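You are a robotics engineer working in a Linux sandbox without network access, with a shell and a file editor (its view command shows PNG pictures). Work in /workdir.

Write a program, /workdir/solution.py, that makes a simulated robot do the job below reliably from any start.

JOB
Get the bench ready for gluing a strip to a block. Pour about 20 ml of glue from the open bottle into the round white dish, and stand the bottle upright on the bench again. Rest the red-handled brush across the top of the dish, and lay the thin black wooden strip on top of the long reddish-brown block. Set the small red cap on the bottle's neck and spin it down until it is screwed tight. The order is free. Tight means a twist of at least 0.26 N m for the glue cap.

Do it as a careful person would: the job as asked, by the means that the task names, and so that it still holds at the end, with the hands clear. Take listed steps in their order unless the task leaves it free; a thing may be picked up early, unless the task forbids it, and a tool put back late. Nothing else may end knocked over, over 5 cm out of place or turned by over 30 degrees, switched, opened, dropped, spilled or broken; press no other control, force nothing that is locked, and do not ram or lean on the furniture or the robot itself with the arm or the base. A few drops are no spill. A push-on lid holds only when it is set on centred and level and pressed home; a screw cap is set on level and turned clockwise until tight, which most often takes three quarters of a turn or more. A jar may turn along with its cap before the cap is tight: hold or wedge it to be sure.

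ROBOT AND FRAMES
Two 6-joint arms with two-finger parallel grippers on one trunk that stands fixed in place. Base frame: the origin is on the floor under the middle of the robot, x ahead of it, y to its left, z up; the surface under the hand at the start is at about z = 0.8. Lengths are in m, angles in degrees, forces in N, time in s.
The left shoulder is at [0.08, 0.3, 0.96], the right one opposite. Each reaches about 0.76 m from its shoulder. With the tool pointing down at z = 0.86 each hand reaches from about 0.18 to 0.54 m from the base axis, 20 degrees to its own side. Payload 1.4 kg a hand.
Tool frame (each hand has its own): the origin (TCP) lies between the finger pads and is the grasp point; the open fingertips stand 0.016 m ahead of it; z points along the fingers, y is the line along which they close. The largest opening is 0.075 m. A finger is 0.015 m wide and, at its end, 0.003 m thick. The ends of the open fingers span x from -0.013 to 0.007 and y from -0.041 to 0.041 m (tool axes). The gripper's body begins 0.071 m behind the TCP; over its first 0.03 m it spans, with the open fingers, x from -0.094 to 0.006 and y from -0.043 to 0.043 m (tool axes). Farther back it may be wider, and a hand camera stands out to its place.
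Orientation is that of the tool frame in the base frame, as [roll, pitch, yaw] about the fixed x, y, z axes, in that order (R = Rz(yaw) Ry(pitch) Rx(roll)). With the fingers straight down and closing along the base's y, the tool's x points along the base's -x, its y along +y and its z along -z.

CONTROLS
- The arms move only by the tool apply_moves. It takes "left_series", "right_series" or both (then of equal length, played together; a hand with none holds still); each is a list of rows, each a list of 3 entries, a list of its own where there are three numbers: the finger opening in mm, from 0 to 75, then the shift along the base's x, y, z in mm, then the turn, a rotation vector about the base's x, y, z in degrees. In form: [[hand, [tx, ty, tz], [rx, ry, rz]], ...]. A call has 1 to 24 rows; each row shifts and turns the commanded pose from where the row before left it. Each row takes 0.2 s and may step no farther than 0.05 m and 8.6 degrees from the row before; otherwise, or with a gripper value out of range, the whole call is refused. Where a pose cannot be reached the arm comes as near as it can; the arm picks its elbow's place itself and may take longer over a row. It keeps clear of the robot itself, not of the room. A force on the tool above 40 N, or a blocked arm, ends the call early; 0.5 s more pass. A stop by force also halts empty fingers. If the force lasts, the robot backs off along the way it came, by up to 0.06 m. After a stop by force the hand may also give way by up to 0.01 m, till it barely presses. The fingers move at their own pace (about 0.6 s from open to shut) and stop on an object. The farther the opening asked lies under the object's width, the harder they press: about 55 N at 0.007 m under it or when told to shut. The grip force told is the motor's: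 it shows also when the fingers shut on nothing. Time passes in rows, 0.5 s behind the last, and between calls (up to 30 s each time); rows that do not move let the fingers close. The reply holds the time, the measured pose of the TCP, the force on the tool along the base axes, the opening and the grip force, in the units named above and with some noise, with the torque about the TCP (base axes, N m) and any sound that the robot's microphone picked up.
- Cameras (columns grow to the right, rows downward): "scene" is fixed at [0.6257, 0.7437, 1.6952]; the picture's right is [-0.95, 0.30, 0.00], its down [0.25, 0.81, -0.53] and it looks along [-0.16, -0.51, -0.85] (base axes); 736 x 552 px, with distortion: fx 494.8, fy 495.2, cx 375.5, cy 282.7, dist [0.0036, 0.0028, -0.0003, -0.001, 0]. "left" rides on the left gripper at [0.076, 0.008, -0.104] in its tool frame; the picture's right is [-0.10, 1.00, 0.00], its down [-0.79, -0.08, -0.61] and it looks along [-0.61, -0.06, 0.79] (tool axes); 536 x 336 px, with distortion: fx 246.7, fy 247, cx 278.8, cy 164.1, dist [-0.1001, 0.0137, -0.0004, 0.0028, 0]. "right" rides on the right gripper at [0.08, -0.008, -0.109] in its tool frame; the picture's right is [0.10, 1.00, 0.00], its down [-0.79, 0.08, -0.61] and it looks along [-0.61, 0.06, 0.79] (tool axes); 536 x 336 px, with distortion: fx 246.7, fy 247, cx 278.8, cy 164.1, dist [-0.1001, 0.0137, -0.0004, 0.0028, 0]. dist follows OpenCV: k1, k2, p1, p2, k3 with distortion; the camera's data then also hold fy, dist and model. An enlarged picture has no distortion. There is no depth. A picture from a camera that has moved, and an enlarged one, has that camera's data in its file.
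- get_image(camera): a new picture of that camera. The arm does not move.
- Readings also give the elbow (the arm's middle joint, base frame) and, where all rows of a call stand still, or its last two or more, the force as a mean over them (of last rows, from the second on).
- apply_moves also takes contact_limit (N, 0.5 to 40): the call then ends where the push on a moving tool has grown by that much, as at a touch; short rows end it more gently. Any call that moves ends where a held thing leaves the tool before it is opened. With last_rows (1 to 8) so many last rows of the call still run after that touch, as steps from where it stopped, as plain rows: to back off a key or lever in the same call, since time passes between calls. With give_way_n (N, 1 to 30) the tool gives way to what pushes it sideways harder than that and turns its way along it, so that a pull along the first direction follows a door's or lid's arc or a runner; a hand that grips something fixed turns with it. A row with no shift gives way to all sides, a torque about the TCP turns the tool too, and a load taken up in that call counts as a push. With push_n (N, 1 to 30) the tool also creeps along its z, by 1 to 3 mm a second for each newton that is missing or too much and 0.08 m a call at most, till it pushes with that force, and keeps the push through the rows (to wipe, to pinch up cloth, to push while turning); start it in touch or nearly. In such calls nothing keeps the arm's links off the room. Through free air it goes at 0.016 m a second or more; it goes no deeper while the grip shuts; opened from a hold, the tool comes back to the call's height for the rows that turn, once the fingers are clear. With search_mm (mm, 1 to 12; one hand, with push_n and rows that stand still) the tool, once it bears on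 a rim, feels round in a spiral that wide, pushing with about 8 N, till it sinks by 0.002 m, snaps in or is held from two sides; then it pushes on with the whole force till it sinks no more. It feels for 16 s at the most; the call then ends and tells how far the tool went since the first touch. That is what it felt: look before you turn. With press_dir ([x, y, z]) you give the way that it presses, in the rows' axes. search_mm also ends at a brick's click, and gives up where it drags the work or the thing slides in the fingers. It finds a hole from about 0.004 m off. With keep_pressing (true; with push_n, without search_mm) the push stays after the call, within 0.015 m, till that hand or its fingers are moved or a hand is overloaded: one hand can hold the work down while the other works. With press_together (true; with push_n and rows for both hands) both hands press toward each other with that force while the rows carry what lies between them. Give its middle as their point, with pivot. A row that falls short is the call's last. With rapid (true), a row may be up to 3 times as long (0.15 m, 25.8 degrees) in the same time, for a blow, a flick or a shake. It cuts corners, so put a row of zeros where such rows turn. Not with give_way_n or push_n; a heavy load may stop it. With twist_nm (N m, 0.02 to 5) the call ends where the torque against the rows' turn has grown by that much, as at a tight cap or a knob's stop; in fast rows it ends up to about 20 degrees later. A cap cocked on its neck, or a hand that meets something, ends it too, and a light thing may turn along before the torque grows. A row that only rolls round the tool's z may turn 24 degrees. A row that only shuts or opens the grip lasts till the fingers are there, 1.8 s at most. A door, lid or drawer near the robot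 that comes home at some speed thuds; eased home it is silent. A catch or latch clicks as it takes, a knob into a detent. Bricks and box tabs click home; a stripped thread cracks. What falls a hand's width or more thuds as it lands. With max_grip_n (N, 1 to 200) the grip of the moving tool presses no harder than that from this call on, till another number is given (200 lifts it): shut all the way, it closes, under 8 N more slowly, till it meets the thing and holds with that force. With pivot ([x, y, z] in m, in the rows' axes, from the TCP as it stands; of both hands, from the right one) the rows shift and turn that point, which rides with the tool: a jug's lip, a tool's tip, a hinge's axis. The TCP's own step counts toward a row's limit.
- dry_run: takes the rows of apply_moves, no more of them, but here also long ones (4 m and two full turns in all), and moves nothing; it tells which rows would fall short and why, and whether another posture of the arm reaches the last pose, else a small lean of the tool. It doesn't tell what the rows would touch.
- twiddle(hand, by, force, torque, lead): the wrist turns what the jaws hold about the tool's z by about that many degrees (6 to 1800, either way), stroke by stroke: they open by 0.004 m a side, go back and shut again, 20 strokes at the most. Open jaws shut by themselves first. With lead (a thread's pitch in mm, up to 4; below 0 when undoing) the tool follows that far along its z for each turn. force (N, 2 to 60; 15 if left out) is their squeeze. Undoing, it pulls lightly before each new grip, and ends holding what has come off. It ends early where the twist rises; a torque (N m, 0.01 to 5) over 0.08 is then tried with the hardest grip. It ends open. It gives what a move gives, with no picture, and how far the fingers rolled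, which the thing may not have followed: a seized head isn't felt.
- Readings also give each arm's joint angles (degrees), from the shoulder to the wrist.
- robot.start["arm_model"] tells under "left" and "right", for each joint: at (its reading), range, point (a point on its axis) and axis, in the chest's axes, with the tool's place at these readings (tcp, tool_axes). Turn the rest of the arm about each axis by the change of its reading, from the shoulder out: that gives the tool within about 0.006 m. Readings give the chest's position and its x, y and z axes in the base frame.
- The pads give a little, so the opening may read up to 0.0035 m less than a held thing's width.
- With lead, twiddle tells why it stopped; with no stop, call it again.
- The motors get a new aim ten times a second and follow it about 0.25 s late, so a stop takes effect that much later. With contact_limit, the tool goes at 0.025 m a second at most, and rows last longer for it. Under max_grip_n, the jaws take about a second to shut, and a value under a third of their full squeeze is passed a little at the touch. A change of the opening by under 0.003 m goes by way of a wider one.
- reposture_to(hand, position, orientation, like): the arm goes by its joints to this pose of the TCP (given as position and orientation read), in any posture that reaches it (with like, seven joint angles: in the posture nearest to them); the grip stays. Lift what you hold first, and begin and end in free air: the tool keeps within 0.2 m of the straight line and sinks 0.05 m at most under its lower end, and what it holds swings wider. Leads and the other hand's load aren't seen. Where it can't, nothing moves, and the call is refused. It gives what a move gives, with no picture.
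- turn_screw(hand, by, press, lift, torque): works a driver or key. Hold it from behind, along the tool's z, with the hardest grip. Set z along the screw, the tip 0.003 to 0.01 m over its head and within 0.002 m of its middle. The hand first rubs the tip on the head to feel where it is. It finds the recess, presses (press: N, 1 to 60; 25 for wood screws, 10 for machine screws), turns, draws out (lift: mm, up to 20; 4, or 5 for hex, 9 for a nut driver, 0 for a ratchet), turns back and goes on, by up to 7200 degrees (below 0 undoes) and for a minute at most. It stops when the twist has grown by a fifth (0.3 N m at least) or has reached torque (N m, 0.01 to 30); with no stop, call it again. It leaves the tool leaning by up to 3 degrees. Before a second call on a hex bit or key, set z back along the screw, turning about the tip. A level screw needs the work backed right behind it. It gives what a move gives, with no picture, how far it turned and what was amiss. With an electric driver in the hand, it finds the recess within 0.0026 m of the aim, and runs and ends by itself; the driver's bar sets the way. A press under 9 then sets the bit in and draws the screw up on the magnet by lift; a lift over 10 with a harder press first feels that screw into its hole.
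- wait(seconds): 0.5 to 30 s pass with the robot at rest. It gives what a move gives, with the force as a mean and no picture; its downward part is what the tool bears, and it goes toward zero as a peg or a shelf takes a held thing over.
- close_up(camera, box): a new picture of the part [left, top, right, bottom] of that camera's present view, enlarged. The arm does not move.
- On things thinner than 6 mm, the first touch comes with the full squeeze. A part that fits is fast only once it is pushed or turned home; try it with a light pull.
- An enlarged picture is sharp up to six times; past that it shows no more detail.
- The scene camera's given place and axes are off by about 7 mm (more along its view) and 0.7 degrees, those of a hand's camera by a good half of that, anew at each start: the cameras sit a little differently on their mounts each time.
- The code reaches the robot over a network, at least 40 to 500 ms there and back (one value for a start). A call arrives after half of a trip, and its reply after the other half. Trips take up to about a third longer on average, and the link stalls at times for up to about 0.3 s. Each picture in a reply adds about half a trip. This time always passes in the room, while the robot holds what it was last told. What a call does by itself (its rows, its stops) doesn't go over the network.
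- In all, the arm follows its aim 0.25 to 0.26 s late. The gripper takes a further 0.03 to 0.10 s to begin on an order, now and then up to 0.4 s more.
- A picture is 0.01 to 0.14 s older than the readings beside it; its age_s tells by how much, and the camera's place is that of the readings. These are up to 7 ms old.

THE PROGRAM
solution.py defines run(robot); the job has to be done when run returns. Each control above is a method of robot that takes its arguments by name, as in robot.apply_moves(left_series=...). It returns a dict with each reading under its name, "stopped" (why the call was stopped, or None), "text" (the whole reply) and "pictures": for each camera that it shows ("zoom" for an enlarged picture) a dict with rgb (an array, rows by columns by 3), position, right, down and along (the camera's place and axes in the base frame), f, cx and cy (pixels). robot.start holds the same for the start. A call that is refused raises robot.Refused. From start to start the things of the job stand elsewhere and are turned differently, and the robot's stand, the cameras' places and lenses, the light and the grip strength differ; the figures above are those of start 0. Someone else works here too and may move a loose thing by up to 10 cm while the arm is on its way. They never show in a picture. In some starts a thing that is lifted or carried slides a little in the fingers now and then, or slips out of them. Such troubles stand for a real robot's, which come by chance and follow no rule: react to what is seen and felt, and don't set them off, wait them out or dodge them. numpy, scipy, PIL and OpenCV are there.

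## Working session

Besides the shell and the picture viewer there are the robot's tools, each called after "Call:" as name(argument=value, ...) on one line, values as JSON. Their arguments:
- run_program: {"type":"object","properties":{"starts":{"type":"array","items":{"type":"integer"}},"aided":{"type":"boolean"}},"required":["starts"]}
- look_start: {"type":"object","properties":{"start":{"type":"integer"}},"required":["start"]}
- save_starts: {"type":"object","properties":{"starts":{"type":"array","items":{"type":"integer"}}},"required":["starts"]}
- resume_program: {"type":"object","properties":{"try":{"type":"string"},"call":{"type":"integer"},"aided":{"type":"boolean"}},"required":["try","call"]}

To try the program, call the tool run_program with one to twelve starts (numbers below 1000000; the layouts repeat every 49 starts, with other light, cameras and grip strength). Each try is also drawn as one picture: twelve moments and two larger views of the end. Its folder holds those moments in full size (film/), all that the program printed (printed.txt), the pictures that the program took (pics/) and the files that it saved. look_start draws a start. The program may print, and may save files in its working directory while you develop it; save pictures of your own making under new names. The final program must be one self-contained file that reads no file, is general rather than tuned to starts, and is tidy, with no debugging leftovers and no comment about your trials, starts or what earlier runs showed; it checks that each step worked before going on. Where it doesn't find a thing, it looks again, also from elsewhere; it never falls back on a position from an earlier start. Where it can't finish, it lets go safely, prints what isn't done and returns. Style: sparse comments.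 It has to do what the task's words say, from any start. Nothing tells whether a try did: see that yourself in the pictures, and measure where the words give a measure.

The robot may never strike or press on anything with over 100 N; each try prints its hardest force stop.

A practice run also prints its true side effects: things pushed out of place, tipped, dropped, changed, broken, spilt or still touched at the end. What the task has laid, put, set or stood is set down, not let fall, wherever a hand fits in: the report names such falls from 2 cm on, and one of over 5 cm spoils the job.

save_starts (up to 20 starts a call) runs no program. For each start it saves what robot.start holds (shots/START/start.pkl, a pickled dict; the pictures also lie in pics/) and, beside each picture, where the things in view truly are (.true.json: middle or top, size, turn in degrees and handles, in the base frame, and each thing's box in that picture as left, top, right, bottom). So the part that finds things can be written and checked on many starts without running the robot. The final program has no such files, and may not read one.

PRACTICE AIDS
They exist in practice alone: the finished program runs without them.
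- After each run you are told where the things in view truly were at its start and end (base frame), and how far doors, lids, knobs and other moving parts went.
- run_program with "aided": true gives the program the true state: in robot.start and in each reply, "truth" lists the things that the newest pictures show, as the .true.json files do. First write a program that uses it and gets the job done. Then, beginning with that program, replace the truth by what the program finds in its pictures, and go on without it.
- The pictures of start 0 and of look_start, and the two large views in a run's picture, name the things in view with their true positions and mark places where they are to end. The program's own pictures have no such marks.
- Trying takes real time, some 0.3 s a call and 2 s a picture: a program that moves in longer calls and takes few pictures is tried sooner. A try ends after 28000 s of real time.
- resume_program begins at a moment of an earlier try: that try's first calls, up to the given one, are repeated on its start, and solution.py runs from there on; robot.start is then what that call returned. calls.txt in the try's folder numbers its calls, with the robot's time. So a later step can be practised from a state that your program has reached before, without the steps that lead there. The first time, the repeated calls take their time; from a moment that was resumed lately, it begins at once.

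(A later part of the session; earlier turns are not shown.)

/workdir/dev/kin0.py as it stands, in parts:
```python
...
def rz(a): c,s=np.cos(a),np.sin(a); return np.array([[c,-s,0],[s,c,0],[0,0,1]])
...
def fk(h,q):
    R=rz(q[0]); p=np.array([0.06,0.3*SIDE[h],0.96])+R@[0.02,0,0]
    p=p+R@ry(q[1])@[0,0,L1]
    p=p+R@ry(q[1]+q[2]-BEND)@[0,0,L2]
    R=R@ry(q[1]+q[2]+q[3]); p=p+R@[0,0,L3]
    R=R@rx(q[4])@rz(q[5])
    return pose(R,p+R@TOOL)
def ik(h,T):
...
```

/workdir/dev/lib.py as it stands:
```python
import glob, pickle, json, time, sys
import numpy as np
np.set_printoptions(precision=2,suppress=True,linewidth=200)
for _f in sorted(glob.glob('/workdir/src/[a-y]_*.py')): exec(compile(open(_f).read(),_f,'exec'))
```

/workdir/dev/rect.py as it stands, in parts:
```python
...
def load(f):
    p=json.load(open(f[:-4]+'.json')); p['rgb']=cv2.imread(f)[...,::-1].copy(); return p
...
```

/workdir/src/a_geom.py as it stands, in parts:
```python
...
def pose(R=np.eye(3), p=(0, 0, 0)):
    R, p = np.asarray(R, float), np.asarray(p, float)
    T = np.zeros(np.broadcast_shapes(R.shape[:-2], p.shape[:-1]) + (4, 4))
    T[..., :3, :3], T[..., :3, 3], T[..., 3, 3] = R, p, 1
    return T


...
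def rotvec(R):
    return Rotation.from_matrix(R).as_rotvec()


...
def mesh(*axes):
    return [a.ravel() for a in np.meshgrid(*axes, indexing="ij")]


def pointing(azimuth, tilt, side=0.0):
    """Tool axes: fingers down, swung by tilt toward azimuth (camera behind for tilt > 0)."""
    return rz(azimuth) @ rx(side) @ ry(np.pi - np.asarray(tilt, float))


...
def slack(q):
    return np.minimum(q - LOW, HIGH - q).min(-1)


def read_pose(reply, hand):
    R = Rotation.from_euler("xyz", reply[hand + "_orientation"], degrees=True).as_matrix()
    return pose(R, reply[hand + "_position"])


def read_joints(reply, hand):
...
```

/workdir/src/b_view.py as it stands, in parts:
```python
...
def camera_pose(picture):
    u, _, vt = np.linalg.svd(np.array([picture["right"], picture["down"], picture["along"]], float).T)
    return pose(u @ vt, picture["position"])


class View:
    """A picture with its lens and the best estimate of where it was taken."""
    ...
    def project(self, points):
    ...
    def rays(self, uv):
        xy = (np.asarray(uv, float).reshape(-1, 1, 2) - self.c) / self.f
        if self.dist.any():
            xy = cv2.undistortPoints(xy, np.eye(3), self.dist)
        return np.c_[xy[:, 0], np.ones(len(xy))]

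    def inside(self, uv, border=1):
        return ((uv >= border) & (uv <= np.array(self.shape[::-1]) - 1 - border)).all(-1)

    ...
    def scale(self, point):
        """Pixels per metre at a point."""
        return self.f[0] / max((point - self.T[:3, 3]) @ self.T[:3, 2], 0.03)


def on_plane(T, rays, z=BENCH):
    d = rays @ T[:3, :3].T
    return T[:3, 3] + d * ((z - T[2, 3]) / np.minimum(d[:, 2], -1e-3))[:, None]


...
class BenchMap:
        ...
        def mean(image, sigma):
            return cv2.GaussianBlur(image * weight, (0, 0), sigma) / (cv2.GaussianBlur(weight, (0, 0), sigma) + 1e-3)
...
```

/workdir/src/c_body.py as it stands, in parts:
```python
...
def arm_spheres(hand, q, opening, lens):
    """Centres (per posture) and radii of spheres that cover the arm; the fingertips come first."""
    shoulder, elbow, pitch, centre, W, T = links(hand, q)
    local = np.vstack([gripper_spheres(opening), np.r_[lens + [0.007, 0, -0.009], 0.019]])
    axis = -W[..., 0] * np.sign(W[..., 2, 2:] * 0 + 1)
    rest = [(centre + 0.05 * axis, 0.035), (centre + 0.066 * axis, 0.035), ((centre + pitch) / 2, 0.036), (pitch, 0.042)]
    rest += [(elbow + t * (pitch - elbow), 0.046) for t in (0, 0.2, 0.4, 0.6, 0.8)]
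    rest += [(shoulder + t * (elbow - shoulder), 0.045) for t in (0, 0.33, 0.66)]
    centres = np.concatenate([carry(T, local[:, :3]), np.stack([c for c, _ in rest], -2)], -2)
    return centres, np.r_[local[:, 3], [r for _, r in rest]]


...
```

```bash
cd /workdir; cat dev/kin0.py dev/ba2.py dev/det1.py; cat solution.py | tail -40; cat shots/0/pics/000_scene.true.json | head -60
```

```text
import numpy as np, pickle, time
from scipy.spatial.transform import Rotation as Rot
D=np.pi/180
def rx(a): c,s=np.cos(a),np.sin(a); return np.array([[1,0,0],[0,c,-s],[0,s,c]])
def ry(a): c,s=np.cos(a),np.sin(a); return np.array([[c,0,s],[0,1,0],[-s,0,c]])
def rz(a): c,s=np.cos(a),np.sin(a); return np.array([[c,-s,0],[s,c,0],[0,0,1]])
def pose(R,p):
    T=np.eye(4);T[:3,:3]=R;T[:3,3]=p;return T
L1,L2,L3,BEND=0.264,0.2522,0.074,13.76*D
TOOL=np.array([0.044,0,0.1665])
SIDE={'left':1,'right':-1}
LO=np.array([-140,-88,2,-88,-88,-118])*D; HI=np.array([140,118,175,88,88,118])*D
def fk(h,q):
    R=rz(q[0]); p=np.array([0.06,0.3*SIDE[h],0.96])+R@[0.02,0,0]
    p=p+R@ry(q[1])@[0,0,L1]
    p=p+R@ry(q[1]+q[2]-BEND)@[0,0,L2]
    R=R@ry(q[1]+q[2]+q[3]); p=p+R@[0,0,L3]
    R=R@rx(q[4])@rz(q[5])
    return pose(R,p+R@TOOL)
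def ik(h,T):
    w=T[:3,3]-T[:3,:3]@TOOL-[0.06,0.3*SIDE[h],0.96]
    q0=np.arctan2(w[1],w[0]); M=rz(-q0)@T[:3,:3]
    q4=-np.arcsin(np.clip(M[1,2],-1,1)); s=np.arctan2(M[0,2],M[2,2])
    if s<-np.pi/2: s+=2*np.pi
    q5=np.arctan2(M[1,0],M[1,1])
    r=np.hypot(w[0],w[1])-0.02-L3*np.sin(s); z=w[2]-L3*np.cos(s)
    c=(r*r+z*z-L1*L1-L2*L2)/(2*L1*L2)
    if abs(c)>1: return None
    e=np.arccos(c); q1=np.arctan2(r,z)-np.arctan2(L2*np.sin(e),L1+L2*c); q2=e+BEND
    return np.array([q0,q1,q2,s-q1-q2,q4,q5])
def ok(q,m=3*D): return q is not None and (q>LO+m).all() and (q<HI-m).all() and q[2]>BEND+12*D
def reading(r,h): return pose(Rot.from_euler('xyz',r[h+'_orientation'],degrees=True).as_matrix(),r[h+'_position'])
def joints(r,h):
    a=np.array(r[h+'_joint angles'])[[0,1,3,4,5,6]]*D; s=SIDE[h]
    return np.array([-s*a[0],a[1],a[2],a[3],-s*(a[4]-np.pi/2),-s*a[5]])
def tool(az,tilt,roll): return rz(az)@ry(np.pi-tilt)@rz(roll)
class Bot:
    def __init__(s,robot):
        s.r=robot; s.last=robot.start; s.log=[]; s.cmd={h:reading(robot.start,h) for h in SIDE}; s.g={h:75 for h in SIDE}
    def call(s,name,**k):
        r=getattr(s.r,name)(**k)
        if 'left_position' in r: s.last=r
        s.log.append((name,k,r,s.last if 'left_position' not in r else r,{h:s.cmd[h].copy() for h in SIDE}) if name in('get_image','close_up') else (name,k,r,r,{h:s.cmd[h].copy() for h in SIDE}))
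        if r.get('stopped'): print('STOP',name,r['stopped'])
        return r
    def rows(s,h,Ts):
        out=[]
        for T in Ts:
            c=s.cmd[h]
            out.append([s.g[h],((T[:3,3]-c[:3,3])*1000).tolist(),(Rot.from_matrix(T[:3,:3]@c[:3,:3].T).as_rotvec()/D).tolist()]); s.cmd[h]=T
        return out
    def play(s,h,Ts,**k):
        for i in range(0,len(Ts),24): r=s.call('apply_moves',**{h+'_series':s.rows(h,Ts[i:i+24])},**k)
        return r
    def jmove(s,h,T,step=.04,ang=7*D,**k):
        a,b=ik(h,s.cmd[h]),ik(h,T)
        for n in range(1,200):
            Ts=[fk(h,a+(b-a)*(i/n)) for i in range(n+1)]
            if all(np.linalg.norm(A[:3,3]-B[:3,3])<step and Rot.from_matrix(A[:3,:3]@B[:3,:3].T).magnitude()<ang for A,B in zip(Ts,Ts[1:])): break
        return s.play(h,Ts[1:],**k)
    def lmove(s,h,T,step=.03,ang=6*D,**k):
        A=s.cmd[h]; rv=Rot.from_matrix(T[:3,:3]@A[:3,:3].T).as_rotvec(); d=T[:3,3]-A[:3,3]
        n=int(max(1,np.ceil(np.linalg.norm(d)/step),np.ceil(np.linalg.norm(rv)/ang)))
        return s.play(h,[pose(Rot.from_rotvec(rv*i/n).as_matrix()@A[:3,:3],A[:3,3]+d*i/n) for i in range(1,n+1)],**k)
    def save(s): pickle.dump((s.r.start,s.log),open('log.pkl','wb'))
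from lib import *
for run in sys.argv[1:]:
    S,out=pickle.load(open(f'ba_{run}.pkl','rb'))
    # step 1: scene pose from the pictures alone (free hand poses)
    def pts(x,o): 
        r=(o['pts']-S[:3,3])@S[:3,:3]; return on_plane(S@nudge(x),r)
    def pnp(o,P):
        s=least_squares(lambda x:(on_plane(o['T']@nudge(x),o['rays'])-P)[:,:2].ravel()*1e3,np.zeros(6),x_scale=.01); return o['T']@nudge(s.x),s.fun
    mounts={h:inv([o for o in out if o['h']==h][0]['E'])@[o for o in out if o['h']==h][0]['C'] for h in SIDE}
    for o in out:
        o['T0'],f=pnp(o,o['pts']); o['J']=[]
        for i in range(6):
            x=np.zeros(6);x[i]=.01; T,g=pnp(o,pts(x,o)); d=inv(o['T0'])@T; o['J'].append(np.r_[d[:3,3],rotvec(d[:3,:3]),g-f]/.01)
        o['J']=np.array(o['J']).T; o['f']=f
    def model(x,o):
        y=x[6+12*(o['h']=='right'):]; return fk(o['h'],o['q']+y[:6])@mounts[o['h']]@nudge(y[6:12])
    def meas(x,o): return o['T0']@nudge(o['J'][:6]@x[:6])
    def res(x):
        r=[];e=[]
        for o in out:
            d=inv(model(x,o))@meas(x,o); r+=[d[:3,3]*1000,rotvec(d[:3,:3])*400]; e.append((o['f']+o['J'][6:]@x[:6])*1.0)
        return np.concatenate(r+e+[x*20])
    s=least_squares(res,np.zeros(30),x_scale=.01); x=s.x
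    print(run,'scene',x[:3]*1000,x[3:6]/DEG,'pix rms',s.fun[len(out)*6:-30].std())
    for k,h in enumerate(SIDE):
        y=x[6+12*k:]; print(h,'off',y[:6]/DEG,'mount',y[6:9]*1000,y[9:12]/DEG)
        O=[o for o in out if o['h']==h]
        dq=np.array([ik(h,meas(x,o)@inv(mounts[h]@nudge(y[6:12])))-o['q']-y[:6] for o in O])/DEG
        dp=np.array([(meas(x,o)@inv(mounts[h]@nudge(y[6:12])))[:3,3]-fk(h,o['q']+y[:6])[:3,3] for o in O])*1000
        sg=np.sign([o['q']-ik(h,o['cmd']) for o in O])
        print('   dq sd',dq.std(0),'vs lag sign',(dq*(sg-sg.mean(0))).mean(0),'tcp sd',dp.std(0))
        Q=np.array([o['q'] for o in O])
        def J(o): 
            E=fk(h,o['q']); return np.array([np.r_[(fk(h,o['q']+1e-4*np.eye(6)[j])-E)[:3,3],rotvec(fk(h,o['q']+1e-4*np.eye(6)[j])[:3,:3]@E[:3,:3].T)]/1e-4 for j in range(6)]).T
        from fit1 import grav
        G=np.array([grav(h,o['q']) for o in O]); print('   grav corr',[round(np.corrcoef(G[:,j],dq[:,j])[0,1],2) for j in range(1,6)], 'slope',[round(np.polyfit(G[:,j],dq[:,j],1)[0],2) for j in range(1,6)],'G range',G.min(0),G.max(0))
from lib import *
NM={'glue bottle':'bottle','glue dish':'dish','glue brush':'brush','ebony strip':'strip','mahogany block':'block','glue cap':'cap','felt buffing block':'felt'}
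def truthposes(tr): return {NM[t['name']]:standing(t['centre'][0],t['centre'][1],t['yaw']*DEG,t['foot_top_z'][0]) for t in tr if t['name'] in NM}
def draw(im,view,th,T,c=(0,255,255),s=1):
    for _,part in th.parts:
        cv2.polylines(im,[np.round((cv2.convexHull(view.project(carry(T,part)).astype(np.float32))+.5)*s*8-4).astype(np.int32)],True,c,1,cv2.LINE_AA,3)
if __name__=='__main__':
  things=make_things()
  for run in sys.argv[1:]:
    st,log=pickle.load(open(f'/workdir/runs/{run}/log.pkl','rb')); TR=truthposes(st['truth'])
    S,out=pickle.load(open(f'ba_{run}.pkl','rb'))
    pics=[r['pictures'][k['camera']] for n,k,r,l,c in log if n=='get_image' and k['camera']!='scene']
    views={h:[View(p,o['T']) for p,o in zip(pics,out) if o['h']==h] for h in SIDE}
    R={n:[] for n in things}; tm={n:0 for n in things}
    for h in SIDE:
        o=[o for o in out if o['h']==h][0]; mount=inv(o['E'])@o['C']; v=View(pics[0],mount)
        tp=np.array([TIP*[1,s,1]+[0,s*.0375,0] for s in(-1,1)])
        exp=v.project(tp)
        for k in range(0,20,5):
            tips=find_fingertips(views[h][k:k+4],exp); print(h,'exp',exp.ravel(),'tips',None if tips is None else tips.ravel())
        rays=v.rays(tips); s=least_squares(lambda x:np.r_[((lambda L:L[:,:2]/L[:,2:])(carry(inv(mount@nudge(x)),tp))-rays[:,:2]).ravel()*1000,x[3:]*100],np.zeros(6),x_scale=.01)
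        print('   mount',s.x[:3]*1000,s.x[3:]/DEG); v.T=mount@nudge(s.x)
        hid=grow(fill(v.shape,[v.project(p) for p in gripper_parts(.075)]),3)
        for k,w in enumerate(views[h][:14]):
            w.hidden=hid; im=w.rgb.copy(); im[hid&~grow(hid,-1)]=(0,0,255)
            for n,th in things.items():
                t=time.time(); f=th.find(w); tm[n]+=time.time()-t
                sh=th.score(w,TR[n][None])[1][0]
                if f: draw(im,w,th,f[0]); R[n].append([*(f[0][:2,3]-TR[n][:2,3])*1000,0 if th.round else ((heading(f[0])-heading(TR[n])+th.symmetry/2)%th.symmetry-th.symmetry/2)/DEG,f[1],sh])
                elif sh>.8: print('   miss',h,k,n,round(sh,2),np.linalg.norm(w.T[:3,3]-TR[n][:3,3]).round(2))
            cv2.imwrite(f'/tmp/det_{run}_{h}{k}.png',im[...,::-1])
    for n in things:
        r=np.array(R[n])
        if len(r): 
            e=np.linalg.norm(r[:,:2]-np.median(r[:,:2],0),axis=1); print(n,len(r),'med',np.median(r,0),'mad',np.median(abs(r-np.median(r,0)),0),'bad',r[e>5][:,[0,1,3,4]].round(2).tolist(),'t',round(tm[n]/28,2))
        return out
    def play(s,h,Ts,**k):
        for i in range(0,len(Ts),24): r=s.call('apply_moves',**{h+'_series':s.rows(h,Ts[i:i+24])},**k)
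        return r
    def jmove(s,h,T,step=.04,ang=7*D,**k):
        a,b=ik(h,s.cmd[h]),ik(h,T)
        for n in range(1,200):
            Ts=[fk(h,a+(b-a)*(i/n)) for i in range(n+1)]
            if all(np.linalg.norm(A[:3,3]-B[:3,3])<step and Rot.from_matrix(A[:3,:3]@B[:3,:3].T).magnitude()<ang for A,B in zip(Ts,Ts[1:])): break
        return s.play(h,Ts[1:],**k)
    def lmove(s,h,T,step=.03,ang=6*D,**k):
        A=s.cmd[h]; rv=Rot.from_matrix(T[:3,:3]@A[:3,:3].T).as_rotvec(); d=T[:3,3]-A[:3,3]
        n=int(max(1,np.ceil(np.linalg.norm(d)/step),np.ceil(np.linalg.norm(rv)/ang)))
        return s.play(h,[pose(Rot.from_rotvec(rv*i/n).as_matrix()@A[:3,:3],A[:3,3]+d*i/n) for i in range(1,n+1)],**k)
    def save(s): pickle.dump((s.r.start,s.log),open('log.pkl','wb'))
def run(robot):
    b=Bot(robot)
    for h in SIDE:
        T=b.cmd[h].copy(); T[2,3]+=.1; b.lmove(h,T)
    def snap(h,box=None):
        b.call('wait',seconds=.5); b.call('get_image',camera=h)
        if box: b.call('close_up',camera=h,box=box)
    R=pose(tool(85*D,52*D,0),[.42,-.05,1.08]); print(ik('right',R)/D)
    b.jmove('right',R)
    for roll in (0,-90,90):
        T=pose(tool(0,0,roll*D),[.40,.16,.99]); print(ik('left',T)/D)
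        b.jmove('left',T); snap('right',[150,0,420,230])
    b.jmove('left',pose(tool(0,0,0),[.40,.3,1.0]))
    b.jmove('right',pose(tool(0,0,0),[.40,-.25,1.0]))
    for g in (75,50,25,0,75):
        b.g={h:g for h in SIDE}
        b.call('apply_moves',left_series=[[g,[0,0,0],[0,0,0]]]*3,right_series=[[g,[0,0,0],[0,0,0]]]*3)
        for h in SIDE: b.call('close_up',camera=h,box=[178,95,378,220])
    T=pose(tool(-25*D,55*D,0),[.50,.20,.95]); print(ik('left',T)/D); b.jmove('left',T); snap('left')
    T=pose(tool(-25*D,55*D,0),[.50,.20,.885]); b.lmove('left',T); snap('left',[120,80,400,256])
    T=pose(tool(-25*D,55*D,0),[.50,.20,.97]); b.lmove('left',T)
    b.jmove('left',pose(tool(0,0,0),[.40,.3,1.0]))
    T=pose(tool(45*D,20*D,0),[.51,.02,.90]); print(ik('right',T)/D)
    U=T.copy(); U[2,3]+=.08; U[:2,3]-=.03; b.jmove('right',U); snap('right',[178,20,378,145]); 
    b.save()
{"time_s": 0.0, "things": [{"name": "glue bottle", "centre": [0.593, 0.138, 0.857], "size": [0.053, 0.053, 0.114], "yaw": 177.0, "tilt": 0, "foot_top_z": [0.8, 0.914], "box": [285, 233, 315, 279]}, {"name": "glue dish", "centre": [0.521, 0.037, 0.817], "size": [0.07, 0.068, 0.035], "yaw": 127.0, "tilt": 0, "foot_top_z": [0.8, 0.835], "box": [307, 205, 338, 238]}, {"name": "cork-faced assembly bench", "top": [0.64, 0.07, 0.8], "size": [0.58, 1.24], "yaw": -180.0}, {"name": "glue brush", "centre": [0.536, 0.54, 0.808], "size": [0.165, 0.03, 0.016], "yaw": -64.0, "tilt": 0, "foot_top_z": [0.8, 0.816], "handles": [[0.514, 0.584, 0.808]], "box": [350, 403, 425, 480]}, {"name": "ebony strip", "centre": [0.518, 0.207, 0.803], "size": [0.089, 0.02, 0.007], "yaw": -85.0, "tilt": 0, "foot_top_z": [0.8, 0.807], "box": [333, 268, 357, 305]}, {"name": "mahogany block", "centre": [0.544, -0.076, 0.809], "size": [0.195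, 0.06, 0.018], "yaw": 1.0, "tilt": 0, "foot_top_z": [0.8, 0.818], "box": [258, 171, 345, 212]}, {"name": "glue cap", "centre": [0.52, 0.323, 0.812], "size": [0.029, 0.029, 0.024], "yaw": -180.0, "tilt": 0, "foot_top_z": [0.8, 0.824], "box": [352, 322, 367, 341]}, {"name": "felt buffing block", "centre": [0.69, 0.343, 0.815], "size": [0.07, 0.05, 0.03], "yaw": -180.0, "tilt": 0, "foot_top_z": [0.8, 0.83], "box": [257, 346, 299, 383]}]}
```

View /workdir/start0/pics/000_scene.png

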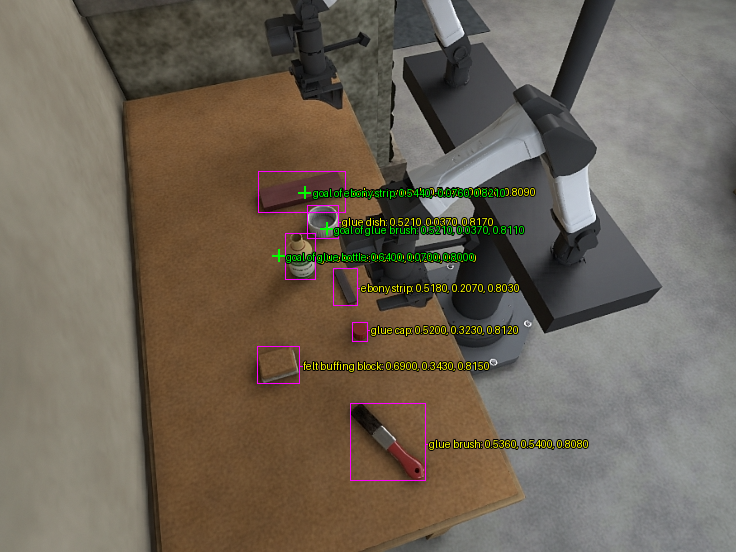

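```bash
cd /workdir; python - <<'E'
import re
s=open('src/c_body.py').read()
s=s.replace("    axis = -W[..., 0] * np.sign(W[..., 2, 2:] * 0 + 1)\n","    axis = -W[..., 0]\n")
open('src/c_body.py','w').write(s)
E
cat > dev/chk_body.py <<'E'
from lib import *
st,log=pickle.load(open('/workdir/runs/006_start0/log.pkl','rb')) if len(glob.glob('/workdir/runs/006_start0/log.pkl')) else (None,None)
ims=[]
for n,k,r,l,c in log:
    if n=='close_up' and k['camera']=='right' and len(ims)<3:
        p=r['pictures']['zoom']; v=View(p,camera_pose(p)); im=v.rgb.copy()
        C,R=arm_spheres('left',read_joints(l,'left'),.075,np.array([.076,.008,-.104]))
        for c_,r_ in zip(C,R):
            u=v.project(c_); cv2.circle(im,tuple(int(x) for x in u),max(1,int(r_*v.scale(c_))),(0,255,255),1)
        ims.append(im)
cv2.imwrite('/tmp/v.png',np.hstack(ims)[...,::-1])
E
cd dev; python chk_body.py; ls ../runs/006_start0 ../runs/006_start0/pics; python - <<'E'
import pickle
st,log=pickle.load(open('/workdir/runs/005_start0/log.pkl','rb'))
for n,k,r,l,c in log:
    if n=='close_up': print(k, r['pictures']['zoom']['rgb'].shape, r['pictures']['zoom']['f'])
print(log[0][2]['text'])
E
```

```text
../runs/006_start0:
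calls.txt
film
film.png
pics
printed.txt
solution.py

../runs/006_start0/pics:
000_left.json
000_left.png
000_right.json
000_right.png
000_scene.json
000_scene.png
007_right.json
007_right.png
008_zoom.json
008_zoom.png
012_right.json
012_right.png
013_zoom.json
013_zoom.png
018_right.json
018_right.png
019_zoom.json
019_zoom.png
024_zoom.json
024_zoom.png
026_zoom.json
026_zoom.png
028_zoom.json
028_zoom.png
029_zoom.json
029_zoom.png
031_zoom.json
031_zoom.png
032_zoom.json
032_zoom.png
035_zoom.json
035_zoom.png
036_zoom.json
036_zoom.png
038_zoom.json
038_zoom.png
039_zoom.json
039_zoom.png
043_left.json
043_left.png
046_left.json
046_left.png
047_zoom.json
047_zoom.png
{'camera': 'scene', 'box': [0, 0, 245, 184]} (550, 736, 3) 1483.4
{'camera': 'scene', 'box': [0, 184, 245, 368]} (550, 736, 3) 1482.8
{'camera': 'scene', 'box': [0, 368, 245, 552]} (550, 736, 3) 1482.8
{'camera': 'scene', 'box': [245, 0, 490, 184]} (550, 736, 3) 1484.1
{'camera': 'scene', 'box': [245, 184, 490, 368]} (550, 736, 3) 1481.4
{'camera': 'scene', 'box': [245, 368, 490, 552]} (550, 736, 3) 1482.1
{'camera': 'scene', 'box': [490, 0, 735, 184]} (550, 736, 3) 1483.4
{'camera': 'scene', 'box': [490, 184, 735, 368]} (550, 736, 3) 1481.4
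{'camera': 'scene', 'box': [490, 368, 735, 552]} (550, 736, 3) 1482.1
time_s: 1.4
left_position: [0.3965, 0.2991, 0.9812]
left_orientation: [179.6, -0.6, 179.4]
left_ft_force: [-3.2, 0.1, -3.0]
left_moment: [0.01, -0.02, 0.0]
left_gripper_width: 0.0751
left_gripper_force: 0.0
left_joint angles: [0.3, 25.0, 0.0, 73.8, 81.8, 90.4, -0.2]
left_elbow: [0.1887, 0.2989, 1.1992]
right_position: [0.3977, -0.2993, 0.8844]
right_orientation: [-179.6, 0.2, -179.5]
right_ft_force: [-0.3, 0.2, -0.3]
right_moment: [0.05, 0.0, 0.0]
right_gripper_width: 0.0749
right_gripper_force: 0.1
right_joint angles: [0.3, 26.8, 0.0, 93.3, 59.8, 90.4, -0.2]
right_elbow: [0.2005, -0.3006, 1.1998]
left joints allow a turn about the tool's z of: [120.0, -120.0]
chest position: [-0.0001, -0.0002, 0.9599]
chest axes: [[1.0, 0.0, 0.0], [0.0, 1.0, 0.0], [0.0, 0.0, 1.0]]Traceback (most recent call last):
  File "/workdir/dev/chk_body.py", line 4, in <module>
    for n,k,r,l,c in log:
                     ^^^
TypeError: 'NoneType' object is not iterable
```

```bash
cd /workdir/dev; cat > chk_body.py <<'E'
from lib import *
ims=[]
for name,roll in (('008',0),('013',-90),('019',90)):
    p=json.load(open(f'/workdir/runs/006_start0/pics/{name}_zoom.json')); p['rgb']=cv2.imread(f'/workdir/runs/006_start0/pics/{name}_zoom.png')[...,::-1]
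    v=View(p,camera_pose(p)); im=v.rgb.copy(); im=np.clip(255*(im/255.)**0.6,0,255).astype(np.uint8).copy()
    q=ik('left',pose(pointing(0,0)@rz(roll*DEG),[.40,.16,.99]))
    C,R=arm_spheres('left',q,.075,np.array([.076,.008,-.104]))
    for c_,r_ in zip(C,R):
        u=v.project(c_); cv2.circle(im,tuple(int(x) for x in u),max(1,int(r_*v.scale(c_))),(0,255,255),1)
    ims.append(im)
cv2.imwrite('/tmp/v.png',np.hstack(ims)[...,::-1])
E
python chk_body.py
```

```text
(no output)
```

View /tmp/v.png

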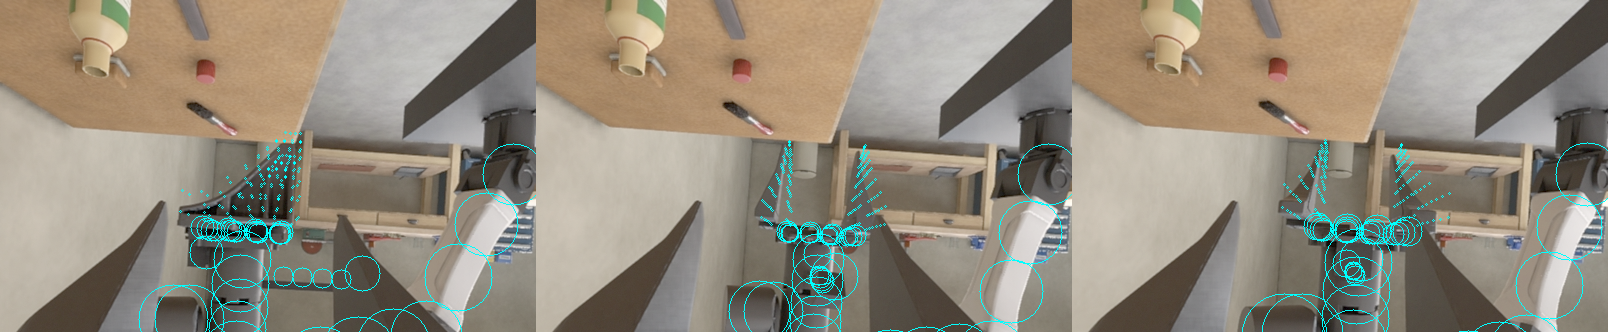

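```bash
cd /workdir; cat > dev/design.py <<'E'
from lib import *
rng=np.random.default_rng(1)
st=pickle.load(open('/workdir/shots/0/start.pkl','rb'))
def mirror(T): M=np.diag([1,-1,1,1.]); return M@T@M
mount=inv(read_pose(st,'left'))@camera_pose(st['pictures']['left']); v=View(st['pictures']['left'],mount)
u,w=mesh(np.linspace(30,500,14),np.linspace(20,180,6)); rays=v.rays(np.c_[u,w])
def jac(q):
    E=fk('left',q); C=E@mount; J=[];K=[]
    for j in range(6):
        E2=fk('left',q+1e-4*np.eye(6)[j]); d=inv(C)@E2@mount; J.append(np.r_[d[:3,3],rotvec(d[:3,:3])]/1e-4); K.append((E2-E)[:3,3]/1e-4)
    return np.c_[np.array(J).T,np.eye(6)],np.array(K).T
pool=[]
while len(pool)<1500:
    p=[rng.uniform(.32,.56),rng.uniform(.16,.3),rng.uniform(.965,1.06)]
    T=pose(pointing(rng.uniform(-100,100)*DEG,rng.uniform(-35,40)*DEG,rng.uniform(-40,40)*DEG),p); q=ik('left',T)
    if slack(q)<12*DEG: continue
    C,R=arm_spheres('left',q,.075,mount[:3,3])
    if (C[:,2]-R).min()<.95 and (C[:,2]-R)[C[:,0]>.2].min()<.95 or (C[:,1]-R).min()<.07 or (C[:,0]+R).max()>.68: continue
    if ((C[:,1]+R>.40)&(C[:,2]-R<1.09)).any(): continue
    P=on_plane(T@mount,rays); d=np.linalg.norm(P-(T@mount)[:3,3],axis=1)
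    ok=(P[:,0]>.36)&(P[:,0]<.76)&(abs(P[:,1])<.39)&(d<.5)
    if ok.mean()<.55: continue
    J,K=jac(q); v.T=T@mount
    G=np.stack(mesh(np.linspace(.28,.74,8),np.linspace(-.05,.55,10),[.81]),-1); uv=v.project(G)
    pool.append((T,q,J,K,v.inside(uv,15)&(uv[:,1]<215)&(np.linalg.norm(G-v.T[:3,3],axis=1)<.55)))
W=np.diag([1/.001]*3+[1/(.15*DEG)]*3)**2
prior=np.diag(1/np.r_[np.array([1,.5,1,1.5,2,2])*DEG,[.003,.003,.001],[DEG]*3]**2)
work=[jac(ik('left',pose(pointing(a*DEG,t*DEG),[x,y,.85]))) for a,t,x,y in [(0,0,.42,.1),(60,0,.42,.1),(-90,0,.42,.1),(0,45,.68,.3),(-30,40,.6,0),(-120,-55,.45,0.1),(40,20,.5,.45)]]
def cost(S):
    Cv=np.linalg.inv(prior+sum(pool[i][2].T@W@pool[i][2] for i in S))
    e=np.mean([np.trace(J[:3]@Cv@J[:3].T)*1e6+np.trace(J[3:]@Cv@J[3:].T)*1e4*2 for J,K in work])
    cover=np.any([pool[i][4] for i in S],0).mean()
    travel=sum(abs(pool[a][1]-pool[b][1]).max() for a,b in zip(S,S[1:]))
    return e+4*(1-cover)+.1*travel,e,cover,travel
best=None
for rep in range(3):
    S=list(rng.integers(0,len(pool),5))
    for it in range(6000):
        S2=list(S)
        if it%10==0: a,b=rng.integers(0,5,2); S2[a],S2[b]=S2[b],S2[a]
        else: S2[rng.integers(5)]=rng.integers(len(pool))
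        if cost(S2)[0]<cost(S)[0]: S=S2
    print(cost(S))
    for i in S: print((pool[i][1]/DEG).round().astype(int).tolist(),pool[i][0][:3,3])
E
cd dev; time python design.py
```

```text
(np.float64(1.611223036079815), np.float64(1.2764497560209003), np.float64(1.0), np.float64(3.347732800589146))
[-13, 26, 72, 76, 6, 76] [0.46 0.23 0.98]
[-18, 41, 49, 70, -1, 53] [0.54 0.18 0.98]
[-13, 31, 66, 68, -25, 9] [0.49 0.28 0.99]
[-9, 19, 79, 74, -5, -61] [0.42 0.22 0.99]
[4, 11, 110, 19, 29, -92] [0.51 0.21 1.  ]
(np.float64(1.644772436190892), np.float64(1.3432655554947068), np.float64(1.0), np.float64(3.0150688069618514))
[-19, 28, 70, 75, -16, 73] [0.48 0.25 1.  ]
[-12, 30, 65, 65, 4, 57] [0.52 0.23 0.99]
[-20, 21, 80, 61, -24, -21] [0.45 0.21 0.98]
[2, 24, 77, 74, -2, -61] [0.44 0.28 0.97]
[6, 11, 100, 40, 11, -94] [0.5  0.27 0.99]
(np.float64(1.6464584654576662), np.float64(1.3745141183352192), np.float64(1.0), np.float64(2.7194434712244697))
[6, 11, 100, 40, 11, -94] [0.5  0.27 0.99]
[2, 24, 77, 74, -2, -61] [0.44 0.28 0.97]
[-17, 20, 84, 60, -26, -17] [0.45 0.25 0.98]
[-10, 26, 74, 61, 14, 29] [0.48 0.21 0.97]
[-18, 26, 75, 73, -14, 60] [0.45 0.25 0.98]
real	0m15.357s
user	0m15.485s
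sys	0m0.036s
```

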